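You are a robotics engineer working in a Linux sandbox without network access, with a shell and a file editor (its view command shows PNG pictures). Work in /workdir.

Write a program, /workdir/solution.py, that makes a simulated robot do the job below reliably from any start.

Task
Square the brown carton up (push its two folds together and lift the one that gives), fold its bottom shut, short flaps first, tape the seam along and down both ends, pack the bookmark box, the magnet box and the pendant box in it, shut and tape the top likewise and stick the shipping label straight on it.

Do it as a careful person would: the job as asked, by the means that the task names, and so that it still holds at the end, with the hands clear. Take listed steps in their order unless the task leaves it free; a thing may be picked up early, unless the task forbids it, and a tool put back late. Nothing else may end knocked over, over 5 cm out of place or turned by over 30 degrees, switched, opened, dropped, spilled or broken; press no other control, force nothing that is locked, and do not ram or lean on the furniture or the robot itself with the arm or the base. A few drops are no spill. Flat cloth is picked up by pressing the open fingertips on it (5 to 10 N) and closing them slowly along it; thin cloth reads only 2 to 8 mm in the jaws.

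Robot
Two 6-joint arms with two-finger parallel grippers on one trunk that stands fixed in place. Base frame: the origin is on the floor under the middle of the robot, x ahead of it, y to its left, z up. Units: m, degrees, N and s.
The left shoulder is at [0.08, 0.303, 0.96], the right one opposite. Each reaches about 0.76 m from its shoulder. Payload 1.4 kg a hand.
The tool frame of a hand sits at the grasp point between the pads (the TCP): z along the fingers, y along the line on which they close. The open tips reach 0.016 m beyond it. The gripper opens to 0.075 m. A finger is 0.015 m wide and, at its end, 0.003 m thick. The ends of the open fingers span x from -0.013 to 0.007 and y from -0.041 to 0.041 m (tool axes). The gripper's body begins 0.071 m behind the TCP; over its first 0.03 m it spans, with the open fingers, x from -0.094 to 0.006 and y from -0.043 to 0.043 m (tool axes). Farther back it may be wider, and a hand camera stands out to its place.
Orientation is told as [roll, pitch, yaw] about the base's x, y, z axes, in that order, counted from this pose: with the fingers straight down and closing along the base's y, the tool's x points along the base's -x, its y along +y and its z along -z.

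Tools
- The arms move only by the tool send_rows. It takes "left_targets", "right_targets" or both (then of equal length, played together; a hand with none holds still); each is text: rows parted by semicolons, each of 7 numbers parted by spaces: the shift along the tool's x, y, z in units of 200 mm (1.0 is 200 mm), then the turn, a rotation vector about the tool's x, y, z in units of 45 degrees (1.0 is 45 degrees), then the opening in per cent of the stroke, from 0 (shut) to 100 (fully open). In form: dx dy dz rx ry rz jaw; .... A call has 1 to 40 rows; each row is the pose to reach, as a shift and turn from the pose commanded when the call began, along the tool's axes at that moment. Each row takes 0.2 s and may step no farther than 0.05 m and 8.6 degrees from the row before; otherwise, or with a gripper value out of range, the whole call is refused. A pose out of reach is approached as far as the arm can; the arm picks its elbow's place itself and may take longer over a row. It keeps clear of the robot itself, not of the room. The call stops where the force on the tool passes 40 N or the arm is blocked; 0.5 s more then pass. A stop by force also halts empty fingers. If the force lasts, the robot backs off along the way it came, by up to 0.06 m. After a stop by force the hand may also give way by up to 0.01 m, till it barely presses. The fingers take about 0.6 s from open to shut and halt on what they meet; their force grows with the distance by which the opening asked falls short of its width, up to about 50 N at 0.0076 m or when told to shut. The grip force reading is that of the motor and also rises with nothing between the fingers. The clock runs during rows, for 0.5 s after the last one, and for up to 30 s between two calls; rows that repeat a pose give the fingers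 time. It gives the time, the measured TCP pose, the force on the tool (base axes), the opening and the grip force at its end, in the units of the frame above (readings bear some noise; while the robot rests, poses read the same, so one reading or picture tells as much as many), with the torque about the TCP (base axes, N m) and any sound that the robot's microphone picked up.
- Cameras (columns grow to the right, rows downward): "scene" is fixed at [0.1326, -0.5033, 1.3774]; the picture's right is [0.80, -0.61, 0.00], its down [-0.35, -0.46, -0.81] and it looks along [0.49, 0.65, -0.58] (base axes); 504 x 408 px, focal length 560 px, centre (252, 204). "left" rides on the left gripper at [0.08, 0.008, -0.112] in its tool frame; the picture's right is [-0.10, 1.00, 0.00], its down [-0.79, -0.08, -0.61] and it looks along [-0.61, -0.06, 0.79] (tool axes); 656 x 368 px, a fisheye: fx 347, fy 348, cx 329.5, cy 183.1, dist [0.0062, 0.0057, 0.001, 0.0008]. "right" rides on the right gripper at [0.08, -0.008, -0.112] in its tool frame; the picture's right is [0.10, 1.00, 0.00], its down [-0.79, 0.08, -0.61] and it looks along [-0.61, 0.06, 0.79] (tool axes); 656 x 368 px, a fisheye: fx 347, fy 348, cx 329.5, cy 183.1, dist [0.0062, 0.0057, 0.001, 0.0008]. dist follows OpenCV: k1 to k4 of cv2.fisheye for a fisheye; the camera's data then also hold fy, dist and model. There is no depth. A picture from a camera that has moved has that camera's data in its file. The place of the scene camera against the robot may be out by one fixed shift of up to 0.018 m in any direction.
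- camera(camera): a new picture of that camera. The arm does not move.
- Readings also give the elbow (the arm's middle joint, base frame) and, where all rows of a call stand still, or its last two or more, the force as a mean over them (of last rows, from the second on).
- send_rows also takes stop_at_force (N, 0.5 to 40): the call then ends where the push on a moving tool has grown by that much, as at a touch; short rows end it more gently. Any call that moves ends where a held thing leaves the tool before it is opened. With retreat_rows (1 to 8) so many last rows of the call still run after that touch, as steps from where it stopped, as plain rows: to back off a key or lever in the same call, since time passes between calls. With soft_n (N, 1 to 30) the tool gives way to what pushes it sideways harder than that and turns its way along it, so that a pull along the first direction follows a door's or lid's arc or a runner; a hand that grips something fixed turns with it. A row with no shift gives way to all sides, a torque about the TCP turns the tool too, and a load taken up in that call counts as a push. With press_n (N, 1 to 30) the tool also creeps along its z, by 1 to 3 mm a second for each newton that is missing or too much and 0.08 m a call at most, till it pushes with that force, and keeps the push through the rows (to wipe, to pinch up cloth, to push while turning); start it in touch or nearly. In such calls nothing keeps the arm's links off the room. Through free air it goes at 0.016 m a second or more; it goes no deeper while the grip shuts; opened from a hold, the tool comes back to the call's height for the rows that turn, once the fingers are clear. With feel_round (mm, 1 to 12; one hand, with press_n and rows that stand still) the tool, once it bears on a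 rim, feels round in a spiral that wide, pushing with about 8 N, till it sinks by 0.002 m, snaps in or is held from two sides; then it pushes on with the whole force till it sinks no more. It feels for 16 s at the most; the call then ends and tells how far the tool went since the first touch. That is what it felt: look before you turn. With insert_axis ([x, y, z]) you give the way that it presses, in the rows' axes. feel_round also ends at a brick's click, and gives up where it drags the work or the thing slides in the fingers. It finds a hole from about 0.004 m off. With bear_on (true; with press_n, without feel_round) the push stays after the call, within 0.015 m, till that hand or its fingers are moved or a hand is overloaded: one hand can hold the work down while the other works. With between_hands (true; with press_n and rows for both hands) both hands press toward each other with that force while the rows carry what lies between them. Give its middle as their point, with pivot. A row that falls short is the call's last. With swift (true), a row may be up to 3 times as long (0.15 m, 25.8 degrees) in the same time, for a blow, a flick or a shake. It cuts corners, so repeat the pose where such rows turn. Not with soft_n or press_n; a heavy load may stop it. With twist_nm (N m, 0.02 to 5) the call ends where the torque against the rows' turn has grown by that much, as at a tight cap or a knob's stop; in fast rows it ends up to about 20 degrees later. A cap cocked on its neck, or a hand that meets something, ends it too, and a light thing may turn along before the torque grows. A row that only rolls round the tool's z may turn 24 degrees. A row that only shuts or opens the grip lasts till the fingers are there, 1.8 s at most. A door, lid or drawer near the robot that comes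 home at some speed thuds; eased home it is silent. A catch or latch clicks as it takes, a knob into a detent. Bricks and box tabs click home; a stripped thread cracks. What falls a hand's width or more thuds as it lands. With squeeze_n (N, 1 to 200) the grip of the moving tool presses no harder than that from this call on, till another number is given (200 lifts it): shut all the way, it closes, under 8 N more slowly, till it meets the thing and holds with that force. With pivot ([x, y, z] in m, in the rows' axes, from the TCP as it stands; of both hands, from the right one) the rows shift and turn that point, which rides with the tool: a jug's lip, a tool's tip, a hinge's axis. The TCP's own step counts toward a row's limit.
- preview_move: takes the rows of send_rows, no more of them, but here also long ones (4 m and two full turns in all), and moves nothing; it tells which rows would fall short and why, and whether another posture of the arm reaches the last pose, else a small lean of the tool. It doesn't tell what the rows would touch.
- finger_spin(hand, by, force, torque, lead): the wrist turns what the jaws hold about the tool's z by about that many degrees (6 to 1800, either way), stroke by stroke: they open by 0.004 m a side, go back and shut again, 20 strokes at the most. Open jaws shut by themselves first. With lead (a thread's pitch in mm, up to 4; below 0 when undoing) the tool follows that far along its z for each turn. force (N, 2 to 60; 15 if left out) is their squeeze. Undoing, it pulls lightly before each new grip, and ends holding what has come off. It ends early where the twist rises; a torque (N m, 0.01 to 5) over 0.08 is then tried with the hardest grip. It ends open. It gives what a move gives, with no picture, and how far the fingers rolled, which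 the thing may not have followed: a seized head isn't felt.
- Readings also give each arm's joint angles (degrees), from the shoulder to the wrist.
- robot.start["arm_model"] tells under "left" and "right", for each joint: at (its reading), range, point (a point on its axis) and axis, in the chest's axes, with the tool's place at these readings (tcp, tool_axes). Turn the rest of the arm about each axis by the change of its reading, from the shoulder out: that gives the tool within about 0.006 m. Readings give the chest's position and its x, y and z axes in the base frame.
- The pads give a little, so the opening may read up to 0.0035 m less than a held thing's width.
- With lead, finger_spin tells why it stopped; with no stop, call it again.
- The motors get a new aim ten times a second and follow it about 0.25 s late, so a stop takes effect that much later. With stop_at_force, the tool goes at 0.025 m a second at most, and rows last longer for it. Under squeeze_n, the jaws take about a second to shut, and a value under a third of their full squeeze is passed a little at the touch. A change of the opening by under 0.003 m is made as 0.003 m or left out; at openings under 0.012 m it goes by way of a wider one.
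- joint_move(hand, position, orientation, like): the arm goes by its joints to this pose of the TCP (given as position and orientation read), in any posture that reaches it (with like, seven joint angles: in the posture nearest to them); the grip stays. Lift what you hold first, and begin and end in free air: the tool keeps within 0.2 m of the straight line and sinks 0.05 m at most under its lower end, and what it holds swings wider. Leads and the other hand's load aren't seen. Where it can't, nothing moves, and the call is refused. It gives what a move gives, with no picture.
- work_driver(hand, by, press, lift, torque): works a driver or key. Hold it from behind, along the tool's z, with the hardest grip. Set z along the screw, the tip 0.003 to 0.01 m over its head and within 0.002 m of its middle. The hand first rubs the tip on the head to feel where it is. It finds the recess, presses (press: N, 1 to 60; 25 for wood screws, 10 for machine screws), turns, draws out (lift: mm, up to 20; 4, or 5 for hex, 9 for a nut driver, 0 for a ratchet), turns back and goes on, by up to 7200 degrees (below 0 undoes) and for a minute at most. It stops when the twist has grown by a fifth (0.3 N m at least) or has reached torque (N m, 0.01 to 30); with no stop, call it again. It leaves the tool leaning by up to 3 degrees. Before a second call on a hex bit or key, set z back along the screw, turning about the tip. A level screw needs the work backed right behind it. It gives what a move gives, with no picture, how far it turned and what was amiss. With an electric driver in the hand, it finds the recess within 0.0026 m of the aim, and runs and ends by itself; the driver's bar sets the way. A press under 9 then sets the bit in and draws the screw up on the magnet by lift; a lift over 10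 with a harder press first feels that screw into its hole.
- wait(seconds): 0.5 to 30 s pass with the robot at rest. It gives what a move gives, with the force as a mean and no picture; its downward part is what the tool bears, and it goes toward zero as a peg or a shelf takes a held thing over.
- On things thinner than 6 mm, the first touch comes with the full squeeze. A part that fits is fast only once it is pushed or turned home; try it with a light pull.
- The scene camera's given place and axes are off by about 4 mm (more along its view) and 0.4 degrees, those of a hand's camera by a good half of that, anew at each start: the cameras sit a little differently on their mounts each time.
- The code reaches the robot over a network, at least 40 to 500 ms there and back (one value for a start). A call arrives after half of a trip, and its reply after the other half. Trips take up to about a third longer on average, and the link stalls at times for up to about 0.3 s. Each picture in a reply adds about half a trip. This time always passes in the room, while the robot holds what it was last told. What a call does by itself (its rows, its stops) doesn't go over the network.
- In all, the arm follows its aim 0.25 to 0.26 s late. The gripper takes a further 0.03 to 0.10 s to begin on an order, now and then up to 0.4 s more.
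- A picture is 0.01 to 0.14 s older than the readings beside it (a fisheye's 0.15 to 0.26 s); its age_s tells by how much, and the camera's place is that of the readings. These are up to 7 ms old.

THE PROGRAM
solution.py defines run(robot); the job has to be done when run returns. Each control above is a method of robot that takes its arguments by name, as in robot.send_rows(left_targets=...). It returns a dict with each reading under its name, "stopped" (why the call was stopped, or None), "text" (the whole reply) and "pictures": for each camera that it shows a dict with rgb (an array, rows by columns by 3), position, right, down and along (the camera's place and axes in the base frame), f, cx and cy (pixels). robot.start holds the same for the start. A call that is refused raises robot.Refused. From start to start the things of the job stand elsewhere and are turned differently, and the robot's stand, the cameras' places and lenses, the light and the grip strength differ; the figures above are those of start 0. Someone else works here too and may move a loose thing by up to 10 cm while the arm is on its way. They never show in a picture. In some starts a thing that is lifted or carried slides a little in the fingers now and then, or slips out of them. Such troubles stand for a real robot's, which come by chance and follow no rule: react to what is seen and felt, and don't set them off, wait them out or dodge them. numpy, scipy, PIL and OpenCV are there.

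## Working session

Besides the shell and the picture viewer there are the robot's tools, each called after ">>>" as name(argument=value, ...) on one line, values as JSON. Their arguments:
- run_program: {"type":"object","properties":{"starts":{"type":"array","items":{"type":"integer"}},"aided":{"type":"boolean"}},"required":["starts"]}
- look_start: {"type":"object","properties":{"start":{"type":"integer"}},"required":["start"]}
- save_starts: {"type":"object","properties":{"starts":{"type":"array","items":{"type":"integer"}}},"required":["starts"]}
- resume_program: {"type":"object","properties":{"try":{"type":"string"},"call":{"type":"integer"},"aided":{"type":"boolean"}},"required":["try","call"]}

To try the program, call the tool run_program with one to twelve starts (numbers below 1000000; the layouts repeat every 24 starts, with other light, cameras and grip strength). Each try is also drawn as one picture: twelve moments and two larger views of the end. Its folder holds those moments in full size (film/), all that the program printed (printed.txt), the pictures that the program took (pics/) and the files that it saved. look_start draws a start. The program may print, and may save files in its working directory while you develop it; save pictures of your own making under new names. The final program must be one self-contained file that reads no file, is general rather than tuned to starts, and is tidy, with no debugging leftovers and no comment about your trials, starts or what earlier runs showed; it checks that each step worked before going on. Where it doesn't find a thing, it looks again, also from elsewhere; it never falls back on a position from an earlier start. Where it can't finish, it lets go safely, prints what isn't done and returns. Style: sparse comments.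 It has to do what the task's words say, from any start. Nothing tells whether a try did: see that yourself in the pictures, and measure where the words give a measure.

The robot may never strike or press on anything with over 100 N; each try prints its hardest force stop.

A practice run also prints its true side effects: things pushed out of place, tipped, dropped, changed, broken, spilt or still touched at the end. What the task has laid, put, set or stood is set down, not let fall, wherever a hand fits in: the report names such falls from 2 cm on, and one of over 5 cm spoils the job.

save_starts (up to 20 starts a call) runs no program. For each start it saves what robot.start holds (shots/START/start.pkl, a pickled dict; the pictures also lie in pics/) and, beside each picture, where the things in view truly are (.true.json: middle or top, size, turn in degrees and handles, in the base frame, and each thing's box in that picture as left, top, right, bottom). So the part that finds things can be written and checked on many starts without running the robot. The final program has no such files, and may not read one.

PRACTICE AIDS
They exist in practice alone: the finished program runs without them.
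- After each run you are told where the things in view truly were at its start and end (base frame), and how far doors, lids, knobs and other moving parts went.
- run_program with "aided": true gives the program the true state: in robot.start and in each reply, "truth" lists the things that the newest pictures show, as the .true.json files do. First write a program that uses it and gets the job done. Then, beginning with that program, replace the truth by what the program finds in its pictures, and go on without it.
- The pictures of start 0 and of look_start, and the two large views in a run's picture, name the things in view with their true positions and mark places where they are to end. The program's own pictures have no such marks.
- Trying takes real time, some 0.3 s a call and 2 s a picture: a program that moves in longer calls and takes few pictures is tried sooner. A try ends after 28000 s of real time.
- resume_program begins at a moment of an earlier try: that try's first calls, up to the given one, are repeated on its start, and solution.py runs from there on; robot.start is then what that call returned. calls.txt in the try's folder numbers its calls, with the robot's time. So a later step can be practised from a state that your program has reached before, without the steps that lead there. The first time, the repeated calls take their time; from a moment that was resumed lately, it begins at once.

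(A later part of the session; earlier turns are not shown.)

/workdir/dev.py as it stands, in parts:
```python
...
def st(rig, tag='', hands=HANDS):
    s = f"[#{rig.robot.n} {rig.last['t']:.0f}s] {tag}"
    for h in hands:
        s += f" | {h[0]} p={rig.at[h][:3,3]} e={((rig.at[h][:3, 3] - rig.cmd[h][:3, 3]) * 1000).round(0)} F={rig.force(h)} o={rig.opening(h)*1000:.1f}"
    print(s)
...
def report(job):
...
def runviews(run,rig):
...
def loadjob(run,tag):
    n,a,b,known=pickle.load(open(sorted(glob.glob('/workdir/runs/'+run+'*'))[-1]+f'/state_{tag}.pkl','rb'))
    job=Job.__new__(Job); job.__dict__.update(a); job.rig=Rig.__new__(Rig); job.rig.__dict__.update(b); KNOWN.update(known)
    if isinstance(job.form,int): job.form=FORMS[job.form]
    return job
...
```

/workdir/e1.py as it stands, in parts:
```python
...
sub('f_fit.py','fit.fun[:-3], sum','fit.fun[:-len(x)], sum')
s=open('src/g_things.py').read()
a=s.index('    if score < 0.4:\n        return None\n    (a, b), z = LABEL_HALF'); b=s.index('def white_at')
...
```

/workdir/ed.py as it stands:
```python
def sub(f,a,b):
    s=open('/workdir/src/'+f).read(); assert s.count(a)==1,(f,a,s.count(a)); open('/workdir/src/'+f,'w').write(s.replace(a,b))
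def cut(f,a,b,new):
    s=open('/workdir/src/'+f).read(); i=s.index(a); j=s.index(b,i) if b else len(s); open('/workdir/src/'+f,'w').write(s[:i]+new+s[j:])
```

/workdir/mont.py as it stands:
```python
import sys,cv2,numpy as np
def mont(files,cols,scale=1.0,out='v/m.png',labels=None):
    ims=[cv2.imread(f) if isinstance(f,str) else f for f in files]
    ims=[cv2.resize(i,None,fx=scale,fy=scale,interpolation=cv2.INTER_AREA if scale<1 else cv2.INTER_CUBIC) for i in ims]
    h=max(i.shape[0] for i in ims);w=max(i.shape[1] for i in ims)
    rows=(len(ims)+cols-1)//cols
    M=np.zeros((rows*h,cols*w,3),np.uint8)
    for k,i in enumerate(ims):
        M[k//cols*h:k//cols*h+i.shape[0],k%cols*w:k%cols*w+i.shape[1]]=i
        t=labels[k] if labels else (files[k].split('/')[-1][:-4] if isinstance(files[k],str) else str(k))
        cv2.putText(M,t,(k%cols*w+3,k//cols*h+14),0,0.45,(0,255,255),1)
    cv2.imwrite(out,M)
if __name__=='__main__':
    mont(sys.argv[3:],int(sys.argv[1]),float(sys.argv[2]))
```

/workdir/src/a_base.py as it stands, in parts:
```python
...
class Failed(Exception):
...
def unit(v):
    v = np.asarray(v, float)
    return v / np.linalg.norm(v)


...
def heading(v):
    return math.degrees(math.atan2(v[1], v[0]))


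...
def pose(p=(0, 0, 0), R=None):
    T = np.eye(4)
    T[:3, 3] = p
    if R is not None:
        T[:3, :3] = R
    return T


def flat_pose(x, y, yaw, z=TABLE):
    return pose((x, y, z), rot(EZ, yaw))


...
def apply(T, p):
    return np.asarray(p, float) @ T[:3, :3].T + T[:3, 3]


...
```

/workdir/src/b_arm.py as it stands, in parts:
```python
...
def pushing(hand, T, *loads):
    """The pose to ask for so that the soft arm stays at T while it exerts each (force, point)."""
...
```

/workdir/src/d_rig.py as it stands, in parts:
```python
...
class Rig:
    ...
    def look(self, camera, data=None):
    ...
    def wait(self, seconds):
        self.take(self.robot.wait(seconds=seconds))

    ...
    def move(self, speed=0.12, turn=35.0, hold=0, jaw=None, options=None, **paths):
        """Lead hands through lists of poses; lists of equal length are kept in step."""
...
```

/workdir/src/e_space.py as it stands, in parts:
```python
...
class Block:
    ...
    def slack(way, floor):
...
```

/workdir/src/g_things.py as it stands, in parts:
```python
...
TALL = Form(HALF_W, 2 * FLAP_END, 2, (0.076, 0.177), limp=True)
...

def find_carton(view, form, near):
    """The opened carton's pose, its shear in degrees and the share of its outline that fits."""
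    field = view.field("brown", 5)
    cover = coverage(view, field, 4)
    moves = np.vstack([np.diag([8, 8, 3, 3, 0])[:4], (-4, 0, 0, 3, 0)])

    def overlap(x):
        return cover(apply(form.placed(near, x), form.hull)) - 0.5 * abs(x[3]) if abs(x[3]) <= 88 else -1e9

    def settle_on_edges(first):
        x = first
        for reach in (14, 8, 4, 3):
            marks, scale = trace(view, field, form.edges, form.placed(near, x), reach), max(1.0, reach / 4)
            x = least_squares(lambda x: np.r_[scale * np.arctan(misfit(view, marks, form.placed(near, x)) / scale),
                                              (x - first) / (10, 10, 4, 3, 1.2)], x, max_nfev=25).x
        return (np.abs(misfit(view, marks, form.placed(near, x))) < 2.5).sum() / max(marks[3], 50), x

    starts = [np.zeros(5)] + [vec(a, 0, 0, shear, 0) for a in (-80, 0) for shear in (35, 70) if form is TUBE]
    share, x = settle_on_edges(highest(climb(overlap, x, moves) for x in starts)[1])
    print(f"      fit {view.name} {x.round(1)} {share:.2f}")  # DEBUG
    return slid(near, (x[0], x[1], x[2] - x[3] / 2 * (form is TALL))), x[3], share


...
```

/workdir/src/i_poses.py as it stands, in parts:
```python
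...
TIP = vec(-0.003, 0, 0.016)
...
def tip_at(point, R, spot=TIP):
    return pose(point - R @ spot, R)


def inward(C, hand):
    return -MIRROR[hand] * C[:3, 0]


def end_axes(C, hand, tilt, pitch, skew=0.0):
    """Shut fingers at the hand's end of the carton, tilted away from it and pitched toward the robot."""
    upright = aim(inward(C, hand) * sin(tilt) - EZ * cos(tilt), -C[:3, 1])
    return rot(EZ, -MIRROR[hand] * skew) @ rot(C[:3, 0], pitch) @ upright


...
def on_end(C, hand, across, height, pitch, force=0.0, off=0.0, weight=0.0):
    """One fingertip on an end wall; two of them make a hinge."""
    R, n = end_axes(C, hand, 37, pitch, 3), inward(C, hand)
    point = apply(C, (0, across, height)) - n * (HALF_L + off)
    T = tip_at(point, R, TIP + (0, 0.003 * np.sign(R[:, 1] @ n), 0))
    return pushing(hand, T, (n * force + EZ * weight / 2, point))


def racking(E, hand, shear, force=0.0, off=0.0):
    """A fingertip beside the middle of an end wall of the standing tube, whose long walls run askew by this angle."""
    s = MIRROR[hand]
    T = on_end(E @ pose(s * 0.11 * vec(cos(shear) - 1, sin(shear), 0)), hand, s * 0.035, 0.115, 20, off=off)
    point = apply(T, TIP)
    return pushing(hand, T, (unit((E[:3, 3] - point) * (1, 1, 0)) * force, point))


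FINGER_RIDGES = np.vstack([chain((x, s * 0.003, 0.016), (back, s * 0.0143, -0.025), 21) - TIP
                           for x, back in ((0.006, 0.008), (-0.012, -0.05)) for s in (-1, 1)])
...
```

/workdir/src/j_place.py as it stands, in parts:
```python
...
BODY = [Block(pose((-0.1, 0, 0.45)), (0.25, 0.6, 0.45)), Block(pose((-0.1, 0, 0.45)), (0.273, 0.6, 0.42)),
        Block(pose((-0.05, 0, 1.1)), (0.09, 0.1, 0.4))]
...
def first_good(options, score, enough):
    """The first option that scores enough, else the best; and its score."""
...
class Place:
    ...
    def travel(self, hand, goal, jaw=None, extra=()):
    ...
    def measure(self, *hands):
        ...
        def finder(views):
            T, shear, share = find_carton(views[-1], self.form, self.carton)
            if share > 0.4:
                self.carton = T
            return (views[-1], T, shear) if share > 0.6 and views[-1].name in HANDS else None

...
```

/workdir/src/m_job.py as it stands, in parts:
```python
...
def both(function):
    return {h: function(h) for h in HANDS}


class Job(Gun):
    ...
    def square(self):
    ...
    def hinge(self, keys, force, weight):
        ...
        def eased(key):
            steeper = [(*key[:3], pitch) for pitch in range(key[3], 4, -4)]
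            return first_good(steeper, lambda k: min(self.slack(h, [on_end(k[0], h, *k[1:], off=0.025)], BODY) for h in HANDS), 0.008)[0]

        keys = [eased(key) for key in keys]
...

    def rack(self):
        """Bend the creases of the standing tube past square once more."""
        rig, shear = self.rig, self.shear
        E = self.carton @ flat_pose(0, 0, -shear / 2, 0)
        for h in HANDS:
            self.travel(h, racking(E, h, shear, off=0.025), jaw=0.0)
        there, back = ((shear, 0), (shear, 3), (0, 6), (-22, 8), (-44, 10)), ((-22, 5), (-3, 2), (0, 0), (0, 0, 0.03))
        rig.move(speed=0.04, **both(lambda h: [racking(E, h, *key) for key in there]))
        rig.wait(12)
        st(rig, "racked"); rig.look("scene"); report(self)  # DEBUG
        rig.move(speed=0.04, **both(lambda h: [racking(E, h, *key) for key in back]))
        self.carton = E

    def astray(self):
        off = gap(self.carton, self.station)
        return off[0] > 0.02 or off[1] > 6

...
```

```bash
cd /workdir; cat runs/073_start58/log.txt | sed 's/  */ /g' | cut -c1-200; python3 mont.py 3 0.8 $(ls runs/073_start58/pics/*.png | head -9)
```

```text
 fit left [ 4.9 -8.3 7.1 19.6 -7.3] 0.71
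 fit right [-9.7 12.4 15.9 22.6 -0.7] 0.91
[#189 338s] racked | l p=[ 0.474 -0.057 0.869] e=[ 8. 10. -5.] F=[-1.5 5.8 -0.3] o=0.0 | r p=[ 0.4 -0.226 0.871] e=[ -3. -10. -7.] F=[ 0.9 -4. -0.1] o=0.0
 carton true-in-frame [ 8. -5. 126.] yaw -61.3 z-axis [ 0.57 -0.82 0. ] lW=135 | b 7 6 -0.9 | m 9 2 0.3 | p 10 12 -1.0 | gun 12 6 -0.2
 fit left [ 23.8 4.1 -1.5 -46.1 0.2] 0.62
 travel off right None [0.007 1.071] [-0.002 -0.007 -0.001]
 fit right [-63.1 49.3 33.8 11.1 2.6] 0.69
 pitches [20, 20, 20, 20, 20]
OUT OF REACH right [-14. 22. 27. 68. 38. -58.]
OUT OF REACH right [-16. 24. 21. 72. 36. -51.]
OUT OF REACH right [-18. 25. 16. 76. 34. -44.]
OUT OF REACH right [-20. 22. 19. 76. 31. -37.]
OUT OF REACH right [-18. 26. 19. 78. 33. -37.]
OUT OF REACH right [-17. 30. 19. 80. 34. -38.]
OUT OF REACH right [-16. 35. 18. 83. 36. -38.]
OUT OF REACH right [-15. 39. 18. 85. 37. -39.]
OUT OF REACH right [-13. 43. 18. 87. 39. -39.]
OUT OF REACH right [-12. 48. 17. 89. 41. -40.]
OUT OF REACH right [-11. 52. 17. 91. 42. -41.]
OUT OF REACH right [-10. 57. 17. 94. 44. -41.]
OUT OF REACH right [ -8. 61. 17. 96. 46. -42.]
OUT OF REACH right [ -7. 66. 17. 98. 47. -42.]
OUT OF REACH right [ -5. 71. 16. 101. 49. -43.]
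 travel off right None [0.064 3.762] [ 0.005 -0.001 -0.064]
OUT OF REACH right [ -0. 59. 27. 64. 38. -47.]
OUT OF REACH right [ 1. 59. 24. 61. 36. -47.]
OUT OF REACH right [ 2. 57. 22. 57. 34. -48.]
OUT OF REACH right [ 4. 56. 20. 54. 32. -48.]
OUT OF REACH right [ 5. 54. 19. 50. 30. -48.]
OUT OF REACH right [ 6. 52. 18. 46. 28. -48.]
OUT OF REACH right [ 8. 49. 20. 41. 26. -48.]
OUT OF REACH right [ 7. 48. 19. 47. 29. -50.]
OUT OF REACH right [ 5. 47. 19. 56. 33. -51.]
OUT OF REACH right [ 3. 46. 18. 64. 37. -53.]
OUT OF REACH right [ 1. 45. 18. 73. 42. -55.]
OUT OF REACH right [ 0. 45. 19. 79. 44. -55.]
OUT OF REACH right [ -1. 50. 17. 82. 45. -54.]
OUT OF REACH right [ -1. 54. 17. 86. 46. -52.]
OUT OF REACH right [ -2. 57. 17. 88. 47. -50.]
OUT OF REACH right [ -3. 60. 17. 91. 47. -48.]
OUT OF REACH right [ -4. 64. 16. 95. 48. -47.]
OUT OF REACH right [ -5. 68. 16. 98. 49. -45.]
OUT OF REACH right [ -5. 71. 16. 101. 49. -43.]
 travel off right None [0.066 4.233] [ 0.004 -0.001 -0.066]
OUT OF REACH right [-38. 63. 29. 71. 51. -46.]
OUT OF REACH right [-42. 65. 29. 74. 51. -47.]
OUT OF REACH right [-45. 67. 28. 77. 51. -47.]
OUT OF REACH right [-49. 70. 28. 80. 51. -48.]
OUT OF REACH right [-50. 71. 27. 82. 51. -48.]
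OUT OF REACH right [-46. 71. 26. 84. 51. -48.]
OUT OF REACH right [-41. 71. 25. 86. 51. -47.]
OUT OF REACH right [-37. 71. 24. 88. 51. -47.]
OUT OF REACH right [-32. 71. 23. 90. 50. -46.]
OUT OF REACH right [-28. 71. 22. 91. 50. -46.]
OUT OF REACH right [-23. 71. 21. 93. 50. -45.]
OUT OF REACH right [-19. 71. 20. 95. 50. -45.]
OUT OF REACH right [-14. 71. 19. 96. 50. -44.]
OUT OF REACH right [-10. 71. 18. 98. 49. -44.]
OUT OF REACH right [ -5. 71. 16. 101. 49. -43.]
 travel off right None [0.066 3.743] [ 0.005 -0.002 -0.066]
OUT OF REACH right [ -5. 26. 28. 81. 42. -67.]
OUT OF REACH right [ -5. 22. 26. 81. 41. -69.]
OUT OF REACH right [ -5. 19. 25. 81. 40. -71.]
OUT OF REACH right [ -5. 16. 23. 81. 40. -72.]
OUT OF REACH right [ -4. 12. 21. 82. 39. -74.]
OUT OF REACH right [ -4. 8. 21. 81. 38. -76.]
OUT OF REACH right [ -5. 11. 19. 82. 40. -75.]
OUT OF REACH right [ -6. 15. 19. 82. 42. -73.]
OUT OF REACH right [ -6. 19. 18. 82. 44. -71.]
OUT OF REACH right [ -7. 23. 17. 82. 47. -69.]
OUT OF REACH right [ -8. 27. 17. 82. 49. -67.]
OUT OF REACH right [ -9. 31. 17. 81. 51. -65.]
OUT OF REACH right [-10. 35. 17. 81. 54. -63.]
OUT OF REACH right [-10. 38. 17. 80. 56. -61.]
OUT OF REACH right [-11. 42. 18. 80. 58. -59.]
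OUT OF REACH right [-12. 46. 18. 79. 61. -57.]
OUT OF REACH right [-13. 50. 18. 79. 63. -55.]
OUT OF REACH right [-14. 54. 18. 79. 66. -52.]
OUT OF REACH right [-15. 58. 18. 78. 68. -50.]
OUT OF REACH right [-15. 61. 18. 78. 70. -48.]
OUT OF REACH right [-16. 65. 19. 77. 73. -46.]
OUT OF REACH right [-17. 68. 20. 76. 75. -44.]
OUT OF REACH right [-17. 71. 19. 78. 75. -43.]
OUT OF REACH right [-15. 72. 18. 83. 70. -43.]
OUT OF REACH right [-12. 72. 16. 88. 65. -43.]
OUT OF REACH right [-10. 72. 16. 92. 60. -43.]
OUT OF REACH right [ -8. 72. 16. 96. 55. -43.]
OUT OF REACH right [ -5. 71. 16. 101. 49. -43.]
 travel off right None [0.067 3.489] [ 0.005 0.001 -0.067]
OUT OF REACH right [ -1. 52. 27. 81. 45. -45.]
OUT OF REACH right [ 0. 49. 24. 81. 45. -45.]
OUT OF REACH right [ 1. 47. 21. 81. 44. -45.]
OUT OF REACH right [ -2. 45. 20. 82. 43. -45.]
OUT OF REACH right [ -6. 42. 21. 82. 43. -45.]
OUT OF REACH right [-11. 39. 23. 82. 43. -45.]
OUT OF REACH right [-15. 37. 24. 82. 43. -45.]
OUT OF REACH right [-20. 34. 25. 82. 43. -45.]
OUT OF REACH right [-24. 32. 25. 82. 42. -45.]
OUT OF REACH right [-29. 29. 27. 82. 42. -45.]
OUT OF REACH right [-34. 26. 28. 82. 42. -45.]
OUT OF REACH right [-38. 27. 29. 84. 42. -44.]
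OUT OF REACH right [-35. 31. 27. 86. 43. -44.]
OUT OF REACH right [-32. 36. 26. 87. 44. -44.]
OUT OF REACH right [-28. 40. 25. 89. 44. -44.]
OUT OF REACH right [-25. 45. 24. 91. 45. -44.]
OUT OF REACH right [-22. 49. 23. 92. 46. -44.]
OUT OF REACH right [-19. 53. 22. 94. 47. -44.]
OUT OF REACH right [-15. 57. 21. 95. 47. -44.]
OUT OF REACH right [-12. 61. 20. 97. 48. -43.]
OUT OF REACH right [ -9. 66. 19. 98. 49. -43.]
OUT OF REACH right [ -5. 71. 16. 101. 49. -43.]
 travel off right None [0.061 4.715] [ 0.006 -0.003 -0.061]
Traceback (most recent call last):
 File "/workdir/dev.py", line 90, in devrun
 File "solution.py", line 4, in <lambda>
 File "/workdir/src/m_job.py", line 245, in settle
 File "/workdir/src/m_job.py", line 196, in hinge
 File "/workdir/src/j_place.py", line 105, in travel
dev.Failed: the right arm does not get through
[#208 406s] END | l p=[ 0.377 -0. 0.91 ] e=[-2. 1. 1.] F=[-0.3 0.6 -0.6] o=0.0 | r p=[ 0.523 -0.277 0.846] e=[-0. 2. -3.] F=[ 3.3 -1.7 -0.8] o=0.0
 carton true-in-frame [ 12. 15. 126.] yaw -81.3 z-axis [ 0.64 -0.77 0. ] lW=98 | b 7 6 -0.9 | m 9 2 0.3 | p 10 12 -1.0 | gun 12 6 -0.2
```

View /workdir/v/m.png

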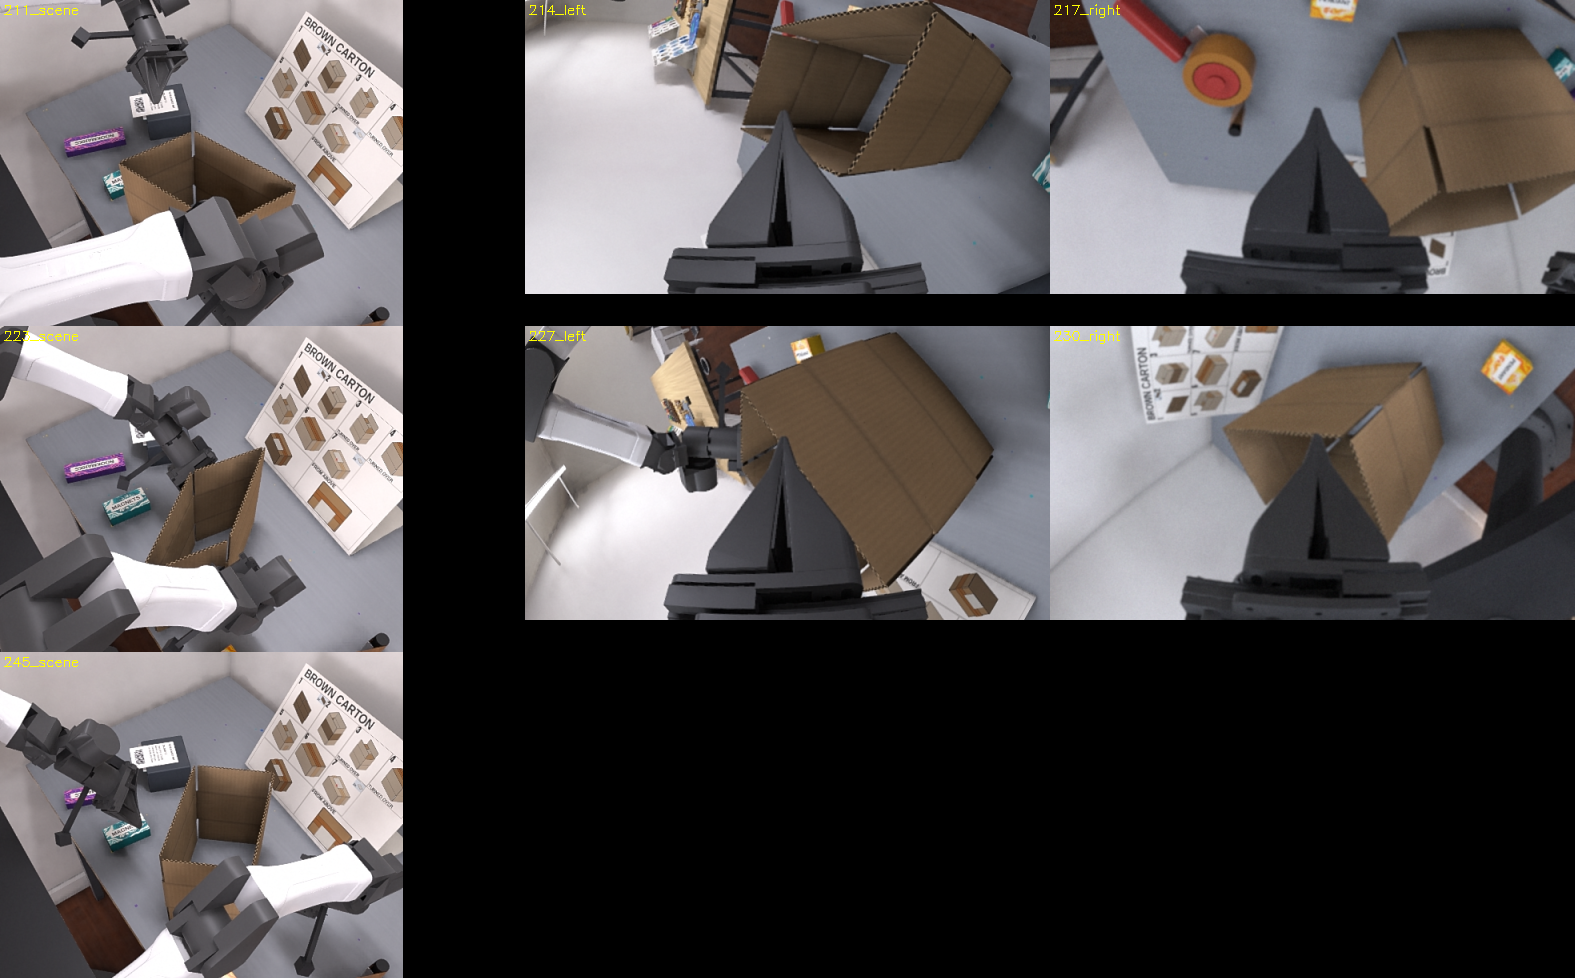

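```bash
cd /workdir; ls runs/073_start58/film; grep -A11 "^#18[789] \|^#190 " runs/073_start58/texts.txt | grep "^#\|position\|t_force" | tr '\n' ' '; python3 mont.py 3 0.75 $(ls runs/073_start58/film/*.png | sed -n 2,7p)
```

```text
00_0s.png
01_27s.png
02_44s.png
03_67s.png
04_83s.png
05_138s.png
06_165s.png
07_203s.png
08_243s.png
09_311s.png
10_357s.png
11_406s.png
#187 send_rows t: 321.1 left_position: [0.3669, 0.0108, 0.8599] left_force: [-2.0, 0.1, 0.4] right_position: [0.4906, -0.2903, 0.8636] right_force: [-2.9, 0.3, 0.9] #188 send_rows t: 325.6 left_position: [0.4669, -0.0558, 0.8659] left_force: [-2.3, 5.4, 0.6] right_position: [0.3914, -0.2289, 0.8649] right_force: [1.4, -4.6, -0.6] #189 wait t: 338.2 left_position: [0.4669, -0.0558, 0.8661] left_force: [-1.5, 5.8, -0.3] right_position: [0.3914, -0.2283, 0.8655] 
```

View /workdir/v/m.png

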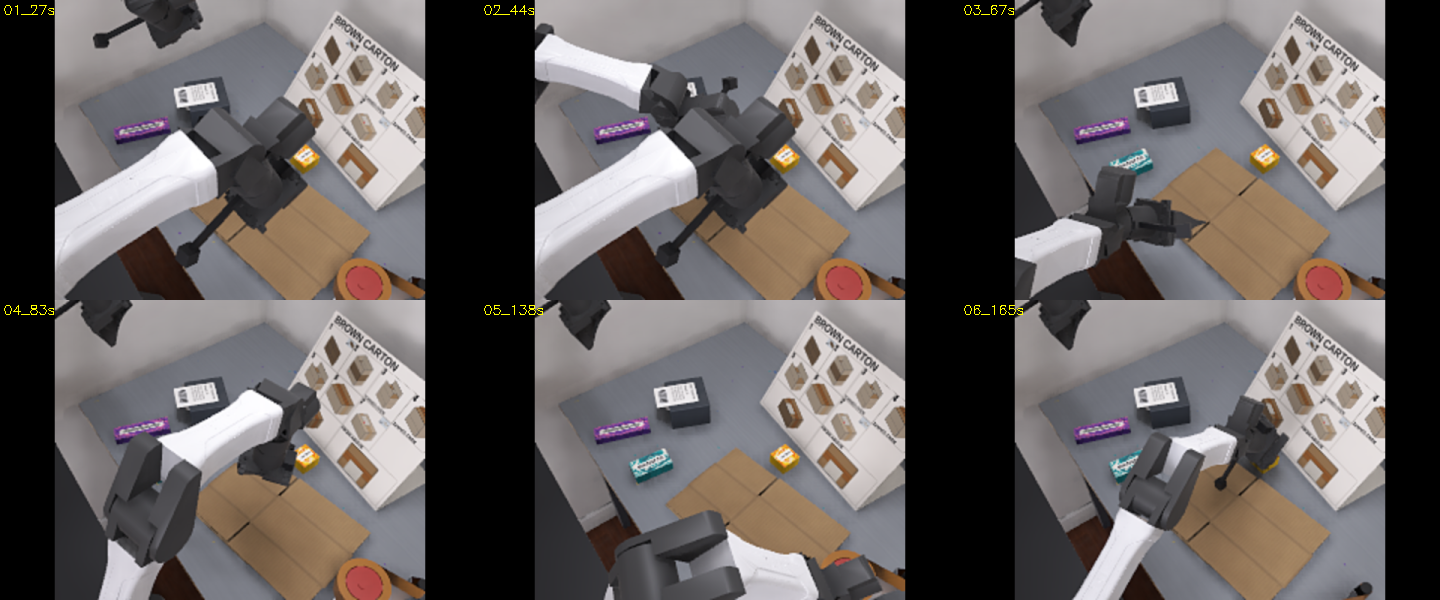

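```bash
cd /workdir; cat src/f_fit.py | sed -n 1,138p; cat > t70.py <<'E'
from dev import *
job=loadjob('072_start58',3)
for yaw in range(-140,-39,10):
    C=flat_pose(0.44,-0.135,yaw)
    print(yaw,[[round(1000*job.slack(h,[on_end(C,h,0,0.16,p,off=o) for o in (0,0.025)],BODY)) for h in HANDS] for p in (12,20,28,36,44)])
E
python3 t70.py
```

```text
# ---------------------------------------------------------------- fitting shapes to pictures

GRID = 0.004


def level_map(views, fields, z, low, high):
    """Mean of the fields over the views on the level z, and how many views see each cell."""
    xs, ys = np.arange(low[0], high[0], GRID), np.arange(low[1], high[1], GRID)
    cells = np.stack([*np.meshgrid(xs, ys), np.full((len(ys), len(xs)), z)], -1)
    total, seen = np.zeros((2,) + cells.shape[:2], np.float32)
    for view, field in zip(views, fields):
        uv = view.project(cells)
        free = sample(view.hidden, uv, 1.0) < 0.01
        total += free * sample(field, uv)
        seen += free
    return total / np.maximum(seen, 1), seen, cells


def search(views, colour, z, stencil, size, yaws, near=None, spread=0.0, gaps=1, unseen=0.4):
    """The flat pose at which stencil(x, y) (1 in, -1 out, else 0) best matches a colour, and its score."""
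    if near is None:
        low, high = vec(-0.05, -0.95), vec(0.95, 0.7)
    else:
        low, high = near[:2] - spread - size, near[:2] + spread + size
    image, seen, cells = level_map(views, [v.field(colour, 5) for v in views], z, low, high)
    image = ((filled(image, gaps) - unseen) * (seen > 0)).astype(np.float32)
    allowed = 1.0 if near is None else np.abs(cells[..., :2] - near[:2]).max(-1) <= spread
    x, y = np.meshgrid(*[np.arange(-round(size / GRID), round(size / GRID) + 1) * GRID] * 2)
    best = (0.0, None)
    for yaw in yaws:
        kernel = stencil(x * cos(yaw) + y * sin(yaw), y * cos(yaw) - x * sin(yaw)).astype(np.float32)
        kernel /= np.where(kernel > 0, kernel[kernel > 0].sum(), -kernel[kernel < 0].sum())
        score = cv2.filter2D(image, -1, kernel, borderType=cv2.BORDER_CONSTANT) * allowed
        cell = np.unravel_index(score.argmax(), score.shape)
        if score[cell] > best[0]:
            best = (float(score[cell]), flat_pose(*cells[cell][:2], yaw))
    return best[1], best[0]


def rectangle(x, y, half, rim=0.016):
    beyond = np.maximum(np.abs(x) - half[0], np.abs(y) - half[1])
    return (beyond < 0) * 1.0 - ((beyond > 0.004) & (beyond < 0.004 + rim))


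def coverage(view, field, shrink):
    """A function that tells how well the hull of some points covers the field and nothing else."""
    weight = cv2.resize((field - 0.45) * (1 - view.hidden), None, fx=1 / shrink, fy=1 / shrink, interpolation=cv2.INTER_AREA)

    def score(points):
        mask, uv = np.zeros(weight.shape, np.uint8), np.clip(view.project(points), -500, 1200)
        cv2.fillConvexPoly(mask, cv2.convexHull((((uv + 0.5) / shrink - 0.5) * 16).astype(np.int32)), 1, shift=4)
        return float(weight[mask > 0].sum())

    return score


def climb(score, x, moves):
    """The best score near x and where it is, by ever smaller moves."""
    best = score(x)
    for size in (4, 2, 1, 0.5):
        for _ in range(30):
            value, trial = highest((score(x + s * d), x + s * d) for s in (-size, size) for d in moves)
            if value <= best:
                break
            best, x = value, trial
    return best, x


def strand(a, b, *normals, step=0.006):
    """Rows (point, tangent, normal, second normal) along an edge, short of its ends."""
    a, b = np.asarray(a, float), np.asarray(b, float)
    n = max(3, int(norm(b - a) / step))
    return np.hstack([chain(a, b, n + 2)[1:-1], np.tile(np.r_[unit(b - a), normals[0], normals[-1]], (n, 1))])


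def cuboid(low, high, step=0.006):
    rows, axes = [], np.eye(3)
    for k in range(3):
        i, j = (k + 1) % 3, (k + 2) % 3
        for si in (-1, 1):
            for sj in (-1, 1):
                a, b = np.array(low, float), np.array(high, float)
                a[i] = b[i] = high[i] if si > 0 else low[i]
                a[j] = b[j] = high[j] if sj > 0 else low[j]
                rows.append(strand(a, b, si * axes[i], sj * axes[j], step=step))
    return np.vstack(rows)


def circle(centre, radius):
    out = np.array([(cos(a), sin(a), 0) for a in range(0, 360, 8)])
    return np.hstack([centre + radius * out, np.cross(EZ, out), out, out])


def trace(view, field, edges, T, reach, eye=None, groove=False):
    """Seek the outline's edges along their normals. Returns points, their pixels and normals, and the number tried."""
    eye = view.T if eye is None else eye
    toward = apply(np.linalg.inv(T), eye[:3, 3]) - edges[:, :3]
    facing = (toward * edges[:, 6:9]).sum(1) * (toward * edges[:, 9:]).sum(1)
    edges = edges[(facing < 0) | (edges[:, 6:9] == edges[:, 9:]).all(1)]
    if not len(edges):
        return np.zeros((0, 3)), np.zeros((0, 2)), np.zeros((0, 2)), 0
    uv, along, out = (view.project(apply(T, edges[:, :3] + 0.001 * d), eye)
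                      for d in (0, edges[:, 3:6], edges[:, 6:9] + edges[:, 9:]))
    normal = (along - uv)[:, ::-1] * (1, -1)
    normal *= np.sign((normal * (out - uv)).sum(1, keepdims=True)) / (np.linalg.norm(normal, axis=1, keepdims=True) + 1e-9)
    steps = np.arange(-reach, reach + 0.01, 0.25)
    spots = uv[:, None] + steps[None, :, None] * normal[:, None]
    value = {d: sample(field, spots + d * normal[:, None]) for d in (-3, -1, 0, 1, 3)}
    if groove:
        fall = np.minimum(value[-3], value[3]) - value[0]
    else:
        fall = value[-1] - value[1] + 0.25 * (value[-3] - value[3])
    free = sum(sample(view.hidden, spots + d * normal[:, None], 1.0) for d in (-3, 3)) < 0.01
    fall = fall * free
    at = (fall * (1 - 0.25 * np.abs(steps) / max(reach, 12))).argmax(1)
    rows = np.arange(len(at))
    good = (fall[rows, at] > 0.25) & (at > 0) & (at < len(steps) - 1)
    return edges[good, :3], spots[rows, at][good], normal[good], int(free[:, len(steps) // 2].sum())


def misfit(view, marks, T, eye=None):
    return ((view.project(apply(T, marks[0]), eye) - marks[1]) * marks[2]).sum(1)


def slid(T, x):
    """A pose on the table after a shift (mm), a turn (degrees) and perhaps a rise (mm)."""
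    return T @ flat_pose(x[0] * 0.001, x[1] * 0.001, x[2], sum(x[3:4]) * 0.001)


def refine(views, fields, edges, T, reaches=(14, 8, 4, 3), rise=False):
    """Slide and turn a pose on the table till its outline fits. Also gives the share of the outline that does."""
    x, errors, tried = np.zeros(3 + rise), np.zeros(0), 0
    for reach in reaches:
        marks = [trace(v, f, edges, slid(T, x), reach) for v, f in zip(views, fields)]
        fit = least_squares(lambda x: np.concatenate([misfit(v, m, slid(T, x)) for v, m in zip(views, marks)] + [x / 25]),
                            x, loss="cauchy", f_scale=max(1.0, reach / 4), max_nfev=25)
        x, errors, tried = fit.x, fit.fun[:-len(x)], sum(m[3] for m in marks)
    return slid(T, x), float((np.abs(errors) < 2).sum() / max(tried, 25))
-140 [[-155, 50], [-127, 40], [-99, 30], [-71, 20], [-41, 12]]
-130 [[-107, 60], [-78, 56], [-47, 46], [12, 35], [42, 20]]
-120 [[-57, 62], [-27, 61], [42, 60], [48, 47], [51, 35]]
-110 [[33, 62], [47, 62], [51, 62], [54, 61], [55, 50]]
-100 [[50, 60], [53, 61], [55, 62], [57, 62], [58, 62]]
-90 [[55, 56], [57, 58], [58, 60], [59, 61], [60, 62]]
-80 [[58, 38], [59, 54], [60, 57], [60, 58], [61, 60]]
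-70 [[59, 5], [60, 30], [61, 51], [61, 54], [61, 56]]
-60 [[60, -43], [61, -14], [61, 17], [61, 40], [46, 50]]
-50 [[61, -80], [61, -61], [59, -41], [45, -11], [30, 16]]
-40 [[41, -113], [43, -97], [46, -80], [33, -64], [23, -49]]
```

```bash
cd /workdir; cat > e7.py <<'E'
from ed import *
import re
s=open('src/i_poses.py').read()
a=s.index('def racking'); b=s.index('FINGER_RIDGES = np')
s=s[:a]+'''def racking(C, hand, bearing, radius, turn, force=0.0):
    """A fingertip that presses from this bearing toward the standing tube's middle, and is turned like its end walls."""
    n = inward(C @ flat_pose(0, 0, bearing, 0), hand)
    point = apply(C, (0, 0, 0.115)) - n * radius
    return pushing(hand, tip_at(point, end_axes(C @ flat_pose(0, 0, turn, 0), hand, 37, 28, 3)), (n * force, point))


'''+s[b:]
open('src/i_poses.py','w').write(s)
s=open('src/m_job.py').read()
a=s.index('    def rack('); b=s.index('    def astray')
s=s[:a]+'''    def rack(self):
        """Squeeze the standing tube between its two folds, to bend its creases past square once more."""
        rig, C, turn = self.rig, self.carton, -self.shear / 2
        for h in HANDS:
            self.travel(h, racking(C, h, 19, 0.158, turn), jaw=0.0)
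        there = ((24, 0.133, turn, 0), (24, 0.133, turn, 3), (16, 0.112, 4, 6), (8, 0.088, 16, 8))
        rig.move(speed=0.04, **both(lambda h: [racking(C, h, *key) for key in there]))
        rig.wait(8)
        st(rig, "racked"); rig.look("scene"); report(self)  # DEBUG
        rig.move(speed=0.04, **both(lambda h: [racking(C, h, *key) for key in ((9, 0.125, -6), (5, 0.165, -6))]))
        self.carton = C @ flat_pose(0, 0, -18, 0)

'''+s[b:]
open('src/m_job.py','w').write(s)
sub('m_job.py','''            steeper = [(*key[:3], pitch) for pitch in range(key[3], 4, -4)]
            return first_good(steeper, lambda k: min(self.slack(h, [on_end(k[0], h, *k[1:], off=0.025)], BODY) for h in HANDS), 0.008)[0]
''','''            options = [(*key[:3], key[3] + more) for more in sorted(range(-20, 25, 4), key=abs)]
            key, value = first_good(options, lambda k: min(self.slack(h, [on_end(k[0], h, *k[1:], off=0.025)], BODY) for h in HANDS), 0.008)
            if value < 0:
                raise Failed("the carton stands out of reach")
            return key
''')
sub('g_things.py','''def find_carton(view, form, near):''','''def find_carton(view, form, near, turns=(0,)):''')
sub('g_things.py','''if abs(x[3]) <= 88 else''','''if -15 <= x[3] <= 88 else''')
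sub('g_things.py','''    starts = [np.zeros(5)] + [vec''','''    starts = [vec(0, 0, turn, 0, 0) for turn in turns] + [vec''')
sub('j_place.py','''            T, shear, share = find_carton(views[-1], self.form, self.carton)
''','''            T, shear, share = find_carton(views[-1], self.form, self.carton)
            if share < 0.6 or gap(T, self.carton)[0] > 0.04:
                T, shear, share = find_carton(views[-1], self.form, self.carton, (0, -25, 25, -50, 50))
''')
E
python3 e7.py; sed -i 's/def find_carton(view, form, near, turns=(0,))/def find_carton(view, form, near, yaws=(0,))/; s/starts = \[vec(0, 0, turn, 0, 0) for turn in turns\]/starts = [vec(0, 0, yaw, 0, 0) for yaw in yaws]/' src/g_things.py
cat > t71.py <<'E'
from dev import *
job=loadjob('072_start58',3)
near=job.carton@flat_pose(0,0,-11,0)
for n,v in runviews('073_start58',job.rig):
    if n[:3] in('227','230'):
        for y in ((0,),(0,-25,25,-50,50)):
            t=time.time(); T,s,sh=find_carton(v,TALL,near,y); print(n,T[:2,3],heading(T[:3,0]),s,sh,time.time()-t)
E
python3 t71.py
```

```text
      fit left [ -8.3   5.6  -3.1 -10.8  -0.3] 0.32
227_left [ 0.454 -0.131] -92.3168658409846 -10.81808953505346 0.32323232323232326 0.05240321159362793
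      fit left [ -0.5  30.7 -45.    8.   -4.1] 1.00
227_left [ 0.479 -0.14 ] -143.53498604338873 7.95930113768381 1.0 0.07105493545532227
      fit right [-23.6  40.2 -45.   -6.   -5.7] 0.98
230_right [ 0.49  -0.118] -136.55445040473765 -6.0033708063262115 0.983739837398374 0.036162614822387695
      fit right [-23.6  40.2 -45.   -6.   -5.7] 0.98
230_right [ 0.49  -0.118] -136.55445040473765 -6.0033708063262115 0.983739837398374 0.05686688423156738
```

>>> resume_program(try="072_start58", call=179, aided=true)

```text
start 58: the program ran to its end; ended at 523 s after 133 calls; force stops 0; side effects: none; picture: runs/074_start58/film.png
truly, at the start (base frame, m): brown carton middle [0.495, -0.102, 0.742], turned -81.0 degrees; bookmark box middle [0.375, 0.253, 0.751], turned 161.0 degrees; brown carton inside top [0.451, -0.109, 0.818], turned -81.0 degrees; magnet box middle [0.38, 0.098, 0.755], turned -7.0 degrees; pendant box middle [0.673, -0.086, 0.757], turned -177.0 degrees; shipping label middle [0.54, 0.227, 0.815], turned -113.0 degrees; label feeder middle [0.564, 0.217, 0.777], turned -113.0 degrees; brown carton left bottom flap middle [0.405, -0.081, 0.748], turned to 0.0 degrees (shut 90.0, open 0.0); brown carton left wall middle [0.489, -0.067, 0.748], turned to 2.0 degrees (shut 90.0, open 0.0); brown carton front bottom flap middle [0.407, -0.116, 0.742], turned to 0.0 degrees (shut 90.0, open 0.0); brown carton left top flap middle [0.573, -0.053, 0.748], turned to 0.0 degrees (shut 90.0, open 0.0); brown carton right bottom flap middle [0.442, -0.298, 0.744], turned to -0.0 degrees (shut 90.0, open 0.0); red tape gun middle [0.507, -0.419, 0.769], turned -7.0 degrees; brown carton back bottom flap middle [0.432, -0.264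, 0.751], turned to 0.0 degrees (shut 90.0, open 0.0); brown carton front top flap middle [0.583, -0.087, 0.742], turned to 0.0 degrees (shut 90.0, open 0.0); brown carton back wall middle [0.52, -0.25, 0.751], turned to 178.0 degrees (shut 90.0, open 0.0)
truly, at the end (base frame, m): brown carton middle [0.351, -0.131, 0.866], turned -88.0 degrees; bookmark box middle [0.375, 0.253, 0.751], turned 161.0 degrees; magnet box middle [0.38, 0.098, 0.755], turned -7.0 degrees; pendant box middle [0.35, -0.337, 0.757], turned 91.0 degrees; shipping label middle [0.54, 0.227, 0.815], turned -113.0 degrees; brown carton front bottom flap middle [0.379, -0.13, 0.943], turned to 47.8 degrees (shut 90.0, open 0.0); brown carton left bottom flap middle [0.425, -0.058, 0.914], turned to 88.6 degrees (shut 90.0, open 0.0); brown carton left wall middle [0.425, -0.02, 0.866], turned to 87.7 degrees (shut 90.0, open 0.0); brown carton right wall middle [0.431, -0.244, 0.866], turned to 87.7 degrees (shut 90.0, open 0.0); brown carton right bottom flap middle [0.431, -0.206, 0.914], turned to 88.6 degrees (shut 90.0, open 0.0); brown carton back bottom flap middle [0.476, -0.134, 0.942], turned to 49.8 degrees (shut 90.0, open 0.0); brown carton front top flap middle [0.351, -0.131, 0.778], turned to 0.4 degrees (shut 90.0, open 0.0); brown carton right top flap middle [0.431, -0.244, 0.782], turned to 0.0 degrees (shut 90.0, open 0.0); brown carton left top flap middle [0.425, -0.02, 0.782], turned to -0.0 degrees (shut 90.0, open 0.0); brown carton back wall middle [0.505, -0.133, 0.866], turned to 92.3 degrees (shut 90.0, open 0.0); red tape gun middle [0.464, -0.519, 0.769], turned 39.0 degrees
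truly, parts that move: brown carton left bottom flap turns from 90 (shut) to 0 (open) degrees: 0 at the start, 0 to 145.7 on the way, 88.6 at the end; brown carton left wall turns from 90 (shut) to 0 (open) degrees: 2 at the start, 2 to 102.9 on the way, 87.7 at the end; brown carton front bottom flap turns from 90 (shut) to 0 (open) degrees: 0 at the start, -1 to 82.6 on the way, 47.8 at the end; brown carton left top flap turns from 90 (shut) to 0 (open) degrees: 0 at the start, 0 to 0 on the way, -0 at the end; brown carton right bottom flap turns from 90 (shut) to 0 (open) degrees: -0 at the start, -0 to 139.3 on the way, 88.6 at the end; brown carton back bottom flap turns from 90 (shut) to 0 (open) degrees: 0 at the start, -1.5 to 85.7 on the way, 49.8 at the end; brown carton front top flap turns from 90 (shut) to 0 (open) degrees: 0 at the start, -0.1 to 0.9 on the way, 0.4 at the end; brown carton back wall turns from 90 (shut) to 0 (open) degrees: 178 at the start, 77.1 to 178 on the way, 92.3 at the end
```

```bash
cd /workdir; cat runs/074_start58/log.txt | grep -v "OUT OF\|goal [1-7]" | sed 's/  */ /g' | cut -c1-160
```

```text
 fit left [ 4.6 -5.8 8.3 21. -6.8] 0.74
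 fit right [-8.5 10.2 15.7 22.4 -0.7] 0.95
[#189 334s] racked | l p=[ 0.417 -0.07 0.885] e=[-2. 3. -2.] F=[-1.9 1.9 0.2] o=0.0 | r p=[ 0.454 -0.222 0.875] e=[ 0. -3. 1.] F=[-1.2 0.2 0.6] o=0.0
 carton true-in-frame [-24. 51. 126.] yaw -33.2 z-axis [ 0.89 -0.45 0. ] lW=100 | b 7 6 -0.9 | m 9 2 0.3 | p 10 12 -1.0 | gun 12 6 -0.2
 fit left [-43.9 51.9 -14.2 -8.2 -2.5] 0.98
 fit left [-43.9 51.9 -14.2 -8.2 -2.5] 0.98
 fit right [ -3.7 -0.7 -5.2 -10. -0.4] 0.91
 fit left [ 3.9 -1.2 -4.5 -8.6 -0.3] 0.82
 fit right [ -4.5 1.9 -4.8 -10.2 -0.6] 0.91
 pitches [28, 28, 20, 20, 20]
 fit left [ 2.5 -3.5 -6.9 -8.9 -0.2] 0.93
 fit right [ -5.7 4.7 -4.5 -10. -4.6] 0.97
-- 4 shutting its bottom 21:22:59
[#220 410s] short | l p=[ 0.411 -0.05 0.882] e=[ 5. -22. 10.] F=[-0.6 -6.1 10.7] o=0.0 | r p=[ 0.408 -0.208 0.884] e=[ 5. 17. 11.] F=[-0.5 8.1 19.7] o=0.0
 lb=146 lW=92 rb=139
 travel off right None [0.008 0.802] [-0.001 -0.007 0.003]
 goal 85 F [6.4 5.2] [79. 83.] kb=79 fb=74 lb=89 lW=87 rb=89
 goal 91 F [7.2 5.2] [89. 89.] kb=86 fb=82 lb=90 lW=87 rb=90
 fit left [ 9.4 5.6 -9.1 0. -0.4] 0.45
 fit left [ 9.4 5.6 -9.1 0. -0.4] 0.45
 fit left [ 2.2 -8.8 3.5 0. -0.7] 0.86
 fit right [-6.9 3.4 -1.2 0. 1.2] 1.01
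 fit left [ 6.1 -1.5 0.1 0. -1. ] 0.73
 fit right [-9.2 3.8 -0.3 -0. 1.1] 0.96
 pitches [20, 20, 20, 20, 20]
 fit left [ 8.1 -3.8 0.8 0. -0.4] 0.62
 fit right [-8.3 2.9 -1.3 0. 0.4] 1.01
 travel off right None [0.007 0.693] [-0.003 -0.006 0.002]
 goal 81 F [2. 2.] [75. 80.] kb=78 fb=68 lb=89 lW=87 rb=89
 goal 87 F [2.7 2. ] [80. 84.] kb=82 fb=72 lb=89 lW=87 rb=90
 goal 92 F [3.7 2.2] [85. 88.] kb=85 fb=76 lb=89 lW=87 rb=90
 fit left [ 0.4 10.2 0.8 -0. -1.3] 0.71
 fit right [-9.7 -0.4 -0.3 0. 0.4] 1.02
 carton true-in-frame [ 2. -10. 126.] yaw -0.3 z-axis [1. 0.03 0. ] kb=50 fb=48 lb=89 lW=88 rb=89 | b 7 6 -0.9 | m 9 2 0.3 | p 10 12 -1.0 | gun 12 6 -0.2
 cpu 6
== 4 done at call 312, 523 s
```

```bash
cd /workdir; cat > e8.py <<'E'
from ed import *
s=open('src/i_poses.py').read()
a=s.index('def racking'); b=s.index('FINGER_RIDGES = np')
s=s[:a]+'''def racking(E, hand, shear, force=0.0, off=0.0):
    """A fingertip beside the middle of an end wall of the standing tube, whose long walls run askew by this angle."""
    s = MIRROR[hand]
    T = on_end(E @ pose(s * 0.11 * vec(cos(shear) - 1, sin(shear), 0)), hand, s * 0.035, 0.115, 22, off=off)
    point = apply(T, TIP)
    return pushing(hand, T, (unit((E[:3, 3] - point) * (1, 1, 0)) * force, point))


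'''+s[b:]
open('src/i_poses.py','w').write(s)
s=open('src/m_job.py').read()
a=s.index('    def rack('); b=s.index('    def astray')
s=s[:a]+'''    def rack(self):
        """Squeeze the standing tube back into square."""
        shear = self.shear
        E = self.carton @ flat_pose(0, 0, -shear / 2, 0)
        for h in HANDS:
            self.travel(h, racking(E, h, shear, off=0.025), jaw=0.0)
        for keys in (((shear, 0), (shear, 2), (0, 3)), ((0, 0), (0, 0, 0.03))):
            self.rig.move(speed=0.03, hold=4, **both(lambda h: [racking(E, h, *key) for key in keys]))
            st(self.rig, "racked"); self.rig.look("scene"); report(self)  # DEBUG
        self.carton = E

'''+s[b:]
open('src/m_job.py','w').write(s)
E
python3 e8.py; sed -i "s/'3'),4,/'3'),3,/" solution.py
cat > t72.py <<'E'
from dev import *
job=loadjob('072_start43',8)
print({k:(T[:2,3],heading(T[:3,0])) for k,T in job.boxes.items()},job.label[:2,3],heading(job.label[:3,0]))
E
python3 t72.py; sed -n '/^-- 0/,/^-- 2/p' runs/072_start43/log.txt | grep "box\|flat" | cut -c1-150; grep -A3 "^#40[5-9] " runs/072_start43/texts.txt | tr '\n' ' '
```

```text
{'pendant': (array([0.611, 0.12 ]), -5.905732151958269)} [0.587 0.222] 1.5396640706420657
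      box bookmark 3 0.74 [ 0. -3.  3.] 0.99
      box magnet 3 0.49 [  6.  -25.5 -17. ] 1.00
      box pendant 3 0.52 [ 27.   0. -46.] 0.91
   flat 7 11 1.6 lW=2 | b 3 11 1.9 | m 2 7 0.6 | p 5 14 1.1 | gun 18 16 2.8
      box bookmark 1 0.57 [4.5 1.5 2. ] 1.00
   flat 6 11 1.8 lW=2 | m 2 7 0.6 | p 5 14 1.1 | b 2 11 2.0 | gun 11 4 1.1
#405 send_rows t: 870.7 left_position: [0.3633, 0.2709, 1.0341] left_orientation: [0.5, -18.9, -5.9] left_force: [2.1, -0.2, 0.4] -- #406 wait t: 871.9 left_position: [0.3633, 0.2709, 1.0341] left_orientation: [0.5, -18.9, -5.9] left_force: [1.4, -0.1, 0.4] -- #408 send_rows t: 876.7 left_position: [0.546, 0.1449, 0.8574] left_orientation: [39.5, 0.5, -97.4] left_force: [0.2, 0.0, 1.8] -- #409 wait t: 878.0 left_position: [0.5462, 0.1449, 0.8575] left_orientation: [39.6, 0.5, -97.5] left_force: [-0.1, -0.2, 1.3] 
```

>>> resume_program(try="072_start58", call=179, aided=true)

```text
start 58: the program ran to its end; ended at 380 s after 42 calls; force stops 0; side effects: none; picture: runs/075_start58/film.png
truly, at the start (base frame, m): brown carton middle [0.495, -0.102, 0.742], turned -81.0 degrees; bookmark box middle [0.375, 0.253, 0.751], turned 161.0 degrees; brown carton inside top [0.451, -0.109, 0.818], turned -81.0 degrees; magnet box middle [0.38, 0.098, 0.755], turned -7.0 degrees; pendant box middle [0.673, -0.086, 0.757], turned -177.0 degrees; shipping label middle [0.54, 0.227, 0.815], turned -113.0 degrees; label feeder middle [0.564, 0.217, 0.777], turned -113.0 degrees; brown carton left bottom flap middle [0.405, -0.081, 0.748], turned to 0.0 degrees (shut 90.0, open 0.0); brown carton left wall middle [0.489, -0.067, 0.748], turned to 2.0 degrees (shut 90.0, open 0.0); brown carton front bottom flap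 middle [0.407, -0.116, 0.742], turned to 0.0 degrees (shut 90.0, open 0.0); brown carton left top flap middle [0.573, -0.053, 0.748], turned to 0.0 degrees (shut 90.0, open 0.0); brown carton right bottom flap middle [0.442, -0.298, 0.744], turned to -0.0 degrees (shut 90.0, open 0.0); red tape gun middle [0.507, -0.419, 0.769], turned -7.0 degrees; brown carton back bottom flap middle [0.432, -0.264, 0.751], turned to 0.0 degrees (shut 90.0, open 0.0); brown carton front top flap middle [0.583, -0.087, 0.742], turned to 0.0 degrees (shut 90.0, open 0.0); brown carton back wall middle [0.52, -0.25, 0.751], turned to 178.0 degrees (shut 90.0, open 0.0)
truly, at the end (base frame, m): brown carton middle [0.345, -0.132, 0.866], turned -88.0 degrees; bookmark box middle [0.375, 0.253, 0.751], turned 161.0 degrees; brown carton inside top [0.422, -0.13, 0.911], turned -88.0 degrees; magnet box middle [0.38, 0.098, 0.755], turned -7.0 degrees; pendant box middle [0.35, -0.337, 0.757], turned 91.0 degrees; shipping label middle [0.54, 0.227, 0.815], turned -113.0 degrees; brown carton front bottom flap middle [0.345, -0.132, 0.955], turned to 0.0 degrees (shut 90.0, open 0.0); brown carton right bottom flap middle [0.425, -0.247, 0.951], turned to 0.1 degrees (shut 90.0, open 0.0); brown carton left bottom flap middle [0.419, -0.024, 0.951], turned to 0.0 degrees (shut 90.0, open 0.0); brown carton right wall middle [0.425, -0.247, 0.866], turned to 85.4 degrees (shut 90.0, open 0.0); brown carton back bottom flap middle [0.499, -0.139, 0.955], turned to 0.0 degrees (shut 90.0, open 0.0); brown carton left wall middle [0.419, -0.024, 0.866], turned to 85.4 degrees (shut 90.0, open 0.0); brown carton back wall middle [0.499, -0.139, 0.866], turned to 94.6 degrees (shut 90.0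, open 0.0); brown carton front top flap middle [0.345, -0.132, 0.778], turned to 0.1 degrees (shut 90.0, open 0.0); brown carton right top flap middle [0.425, -0.247, 0.782], turned to 0.0 degrees (shut 90.0, open 0.0); brown carton left top flap middle [0.419, -0.024, 0.782], turned to -0.0 degrees (shut 90.0, open 0.0)
truly, parts that move: brown carton left bottom flap turns from 90 (shut) to 0 (open) degrees: 0 at the start, 0 to 0 on the way, 0 at the end; brown carton left wall turns from 90 (shut) to 0 (open) degrees: 2 at the start, 2 to 85.9 on the way, 85.4 at the end; brown carton front bottom flap turns from 90 (shut) to 0 (open) degrees: 0 at the start, 0 to 0 on the way, 0 at the end; brown carton left top flap turns from 90 (shut) to 0 (open) degrees: 0 at the start, 0 to 0 on the way, -0 at the end; brown carton right bottom flap turns from 90 (shut) to 0 (open) degrees: -0 at the start, -0 to 0.1 on the way, 0.1 at the end; brown carton back bottom flap turns from 90 (shut) to 0 (open) degrees: 0 at the start, 0 to 0 on the way, 0 at the end; brown carton front top flap turns from 90 (shut) to 0 (open) degrees: 0 at the start, 0 to 0.1 on the way, 0.1 at the end; brown carton back wall turns from 90 (shut) to 0 (open) degrees: 178 at the start, 94.1 to 178 on the way, 94.6 at the end
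```

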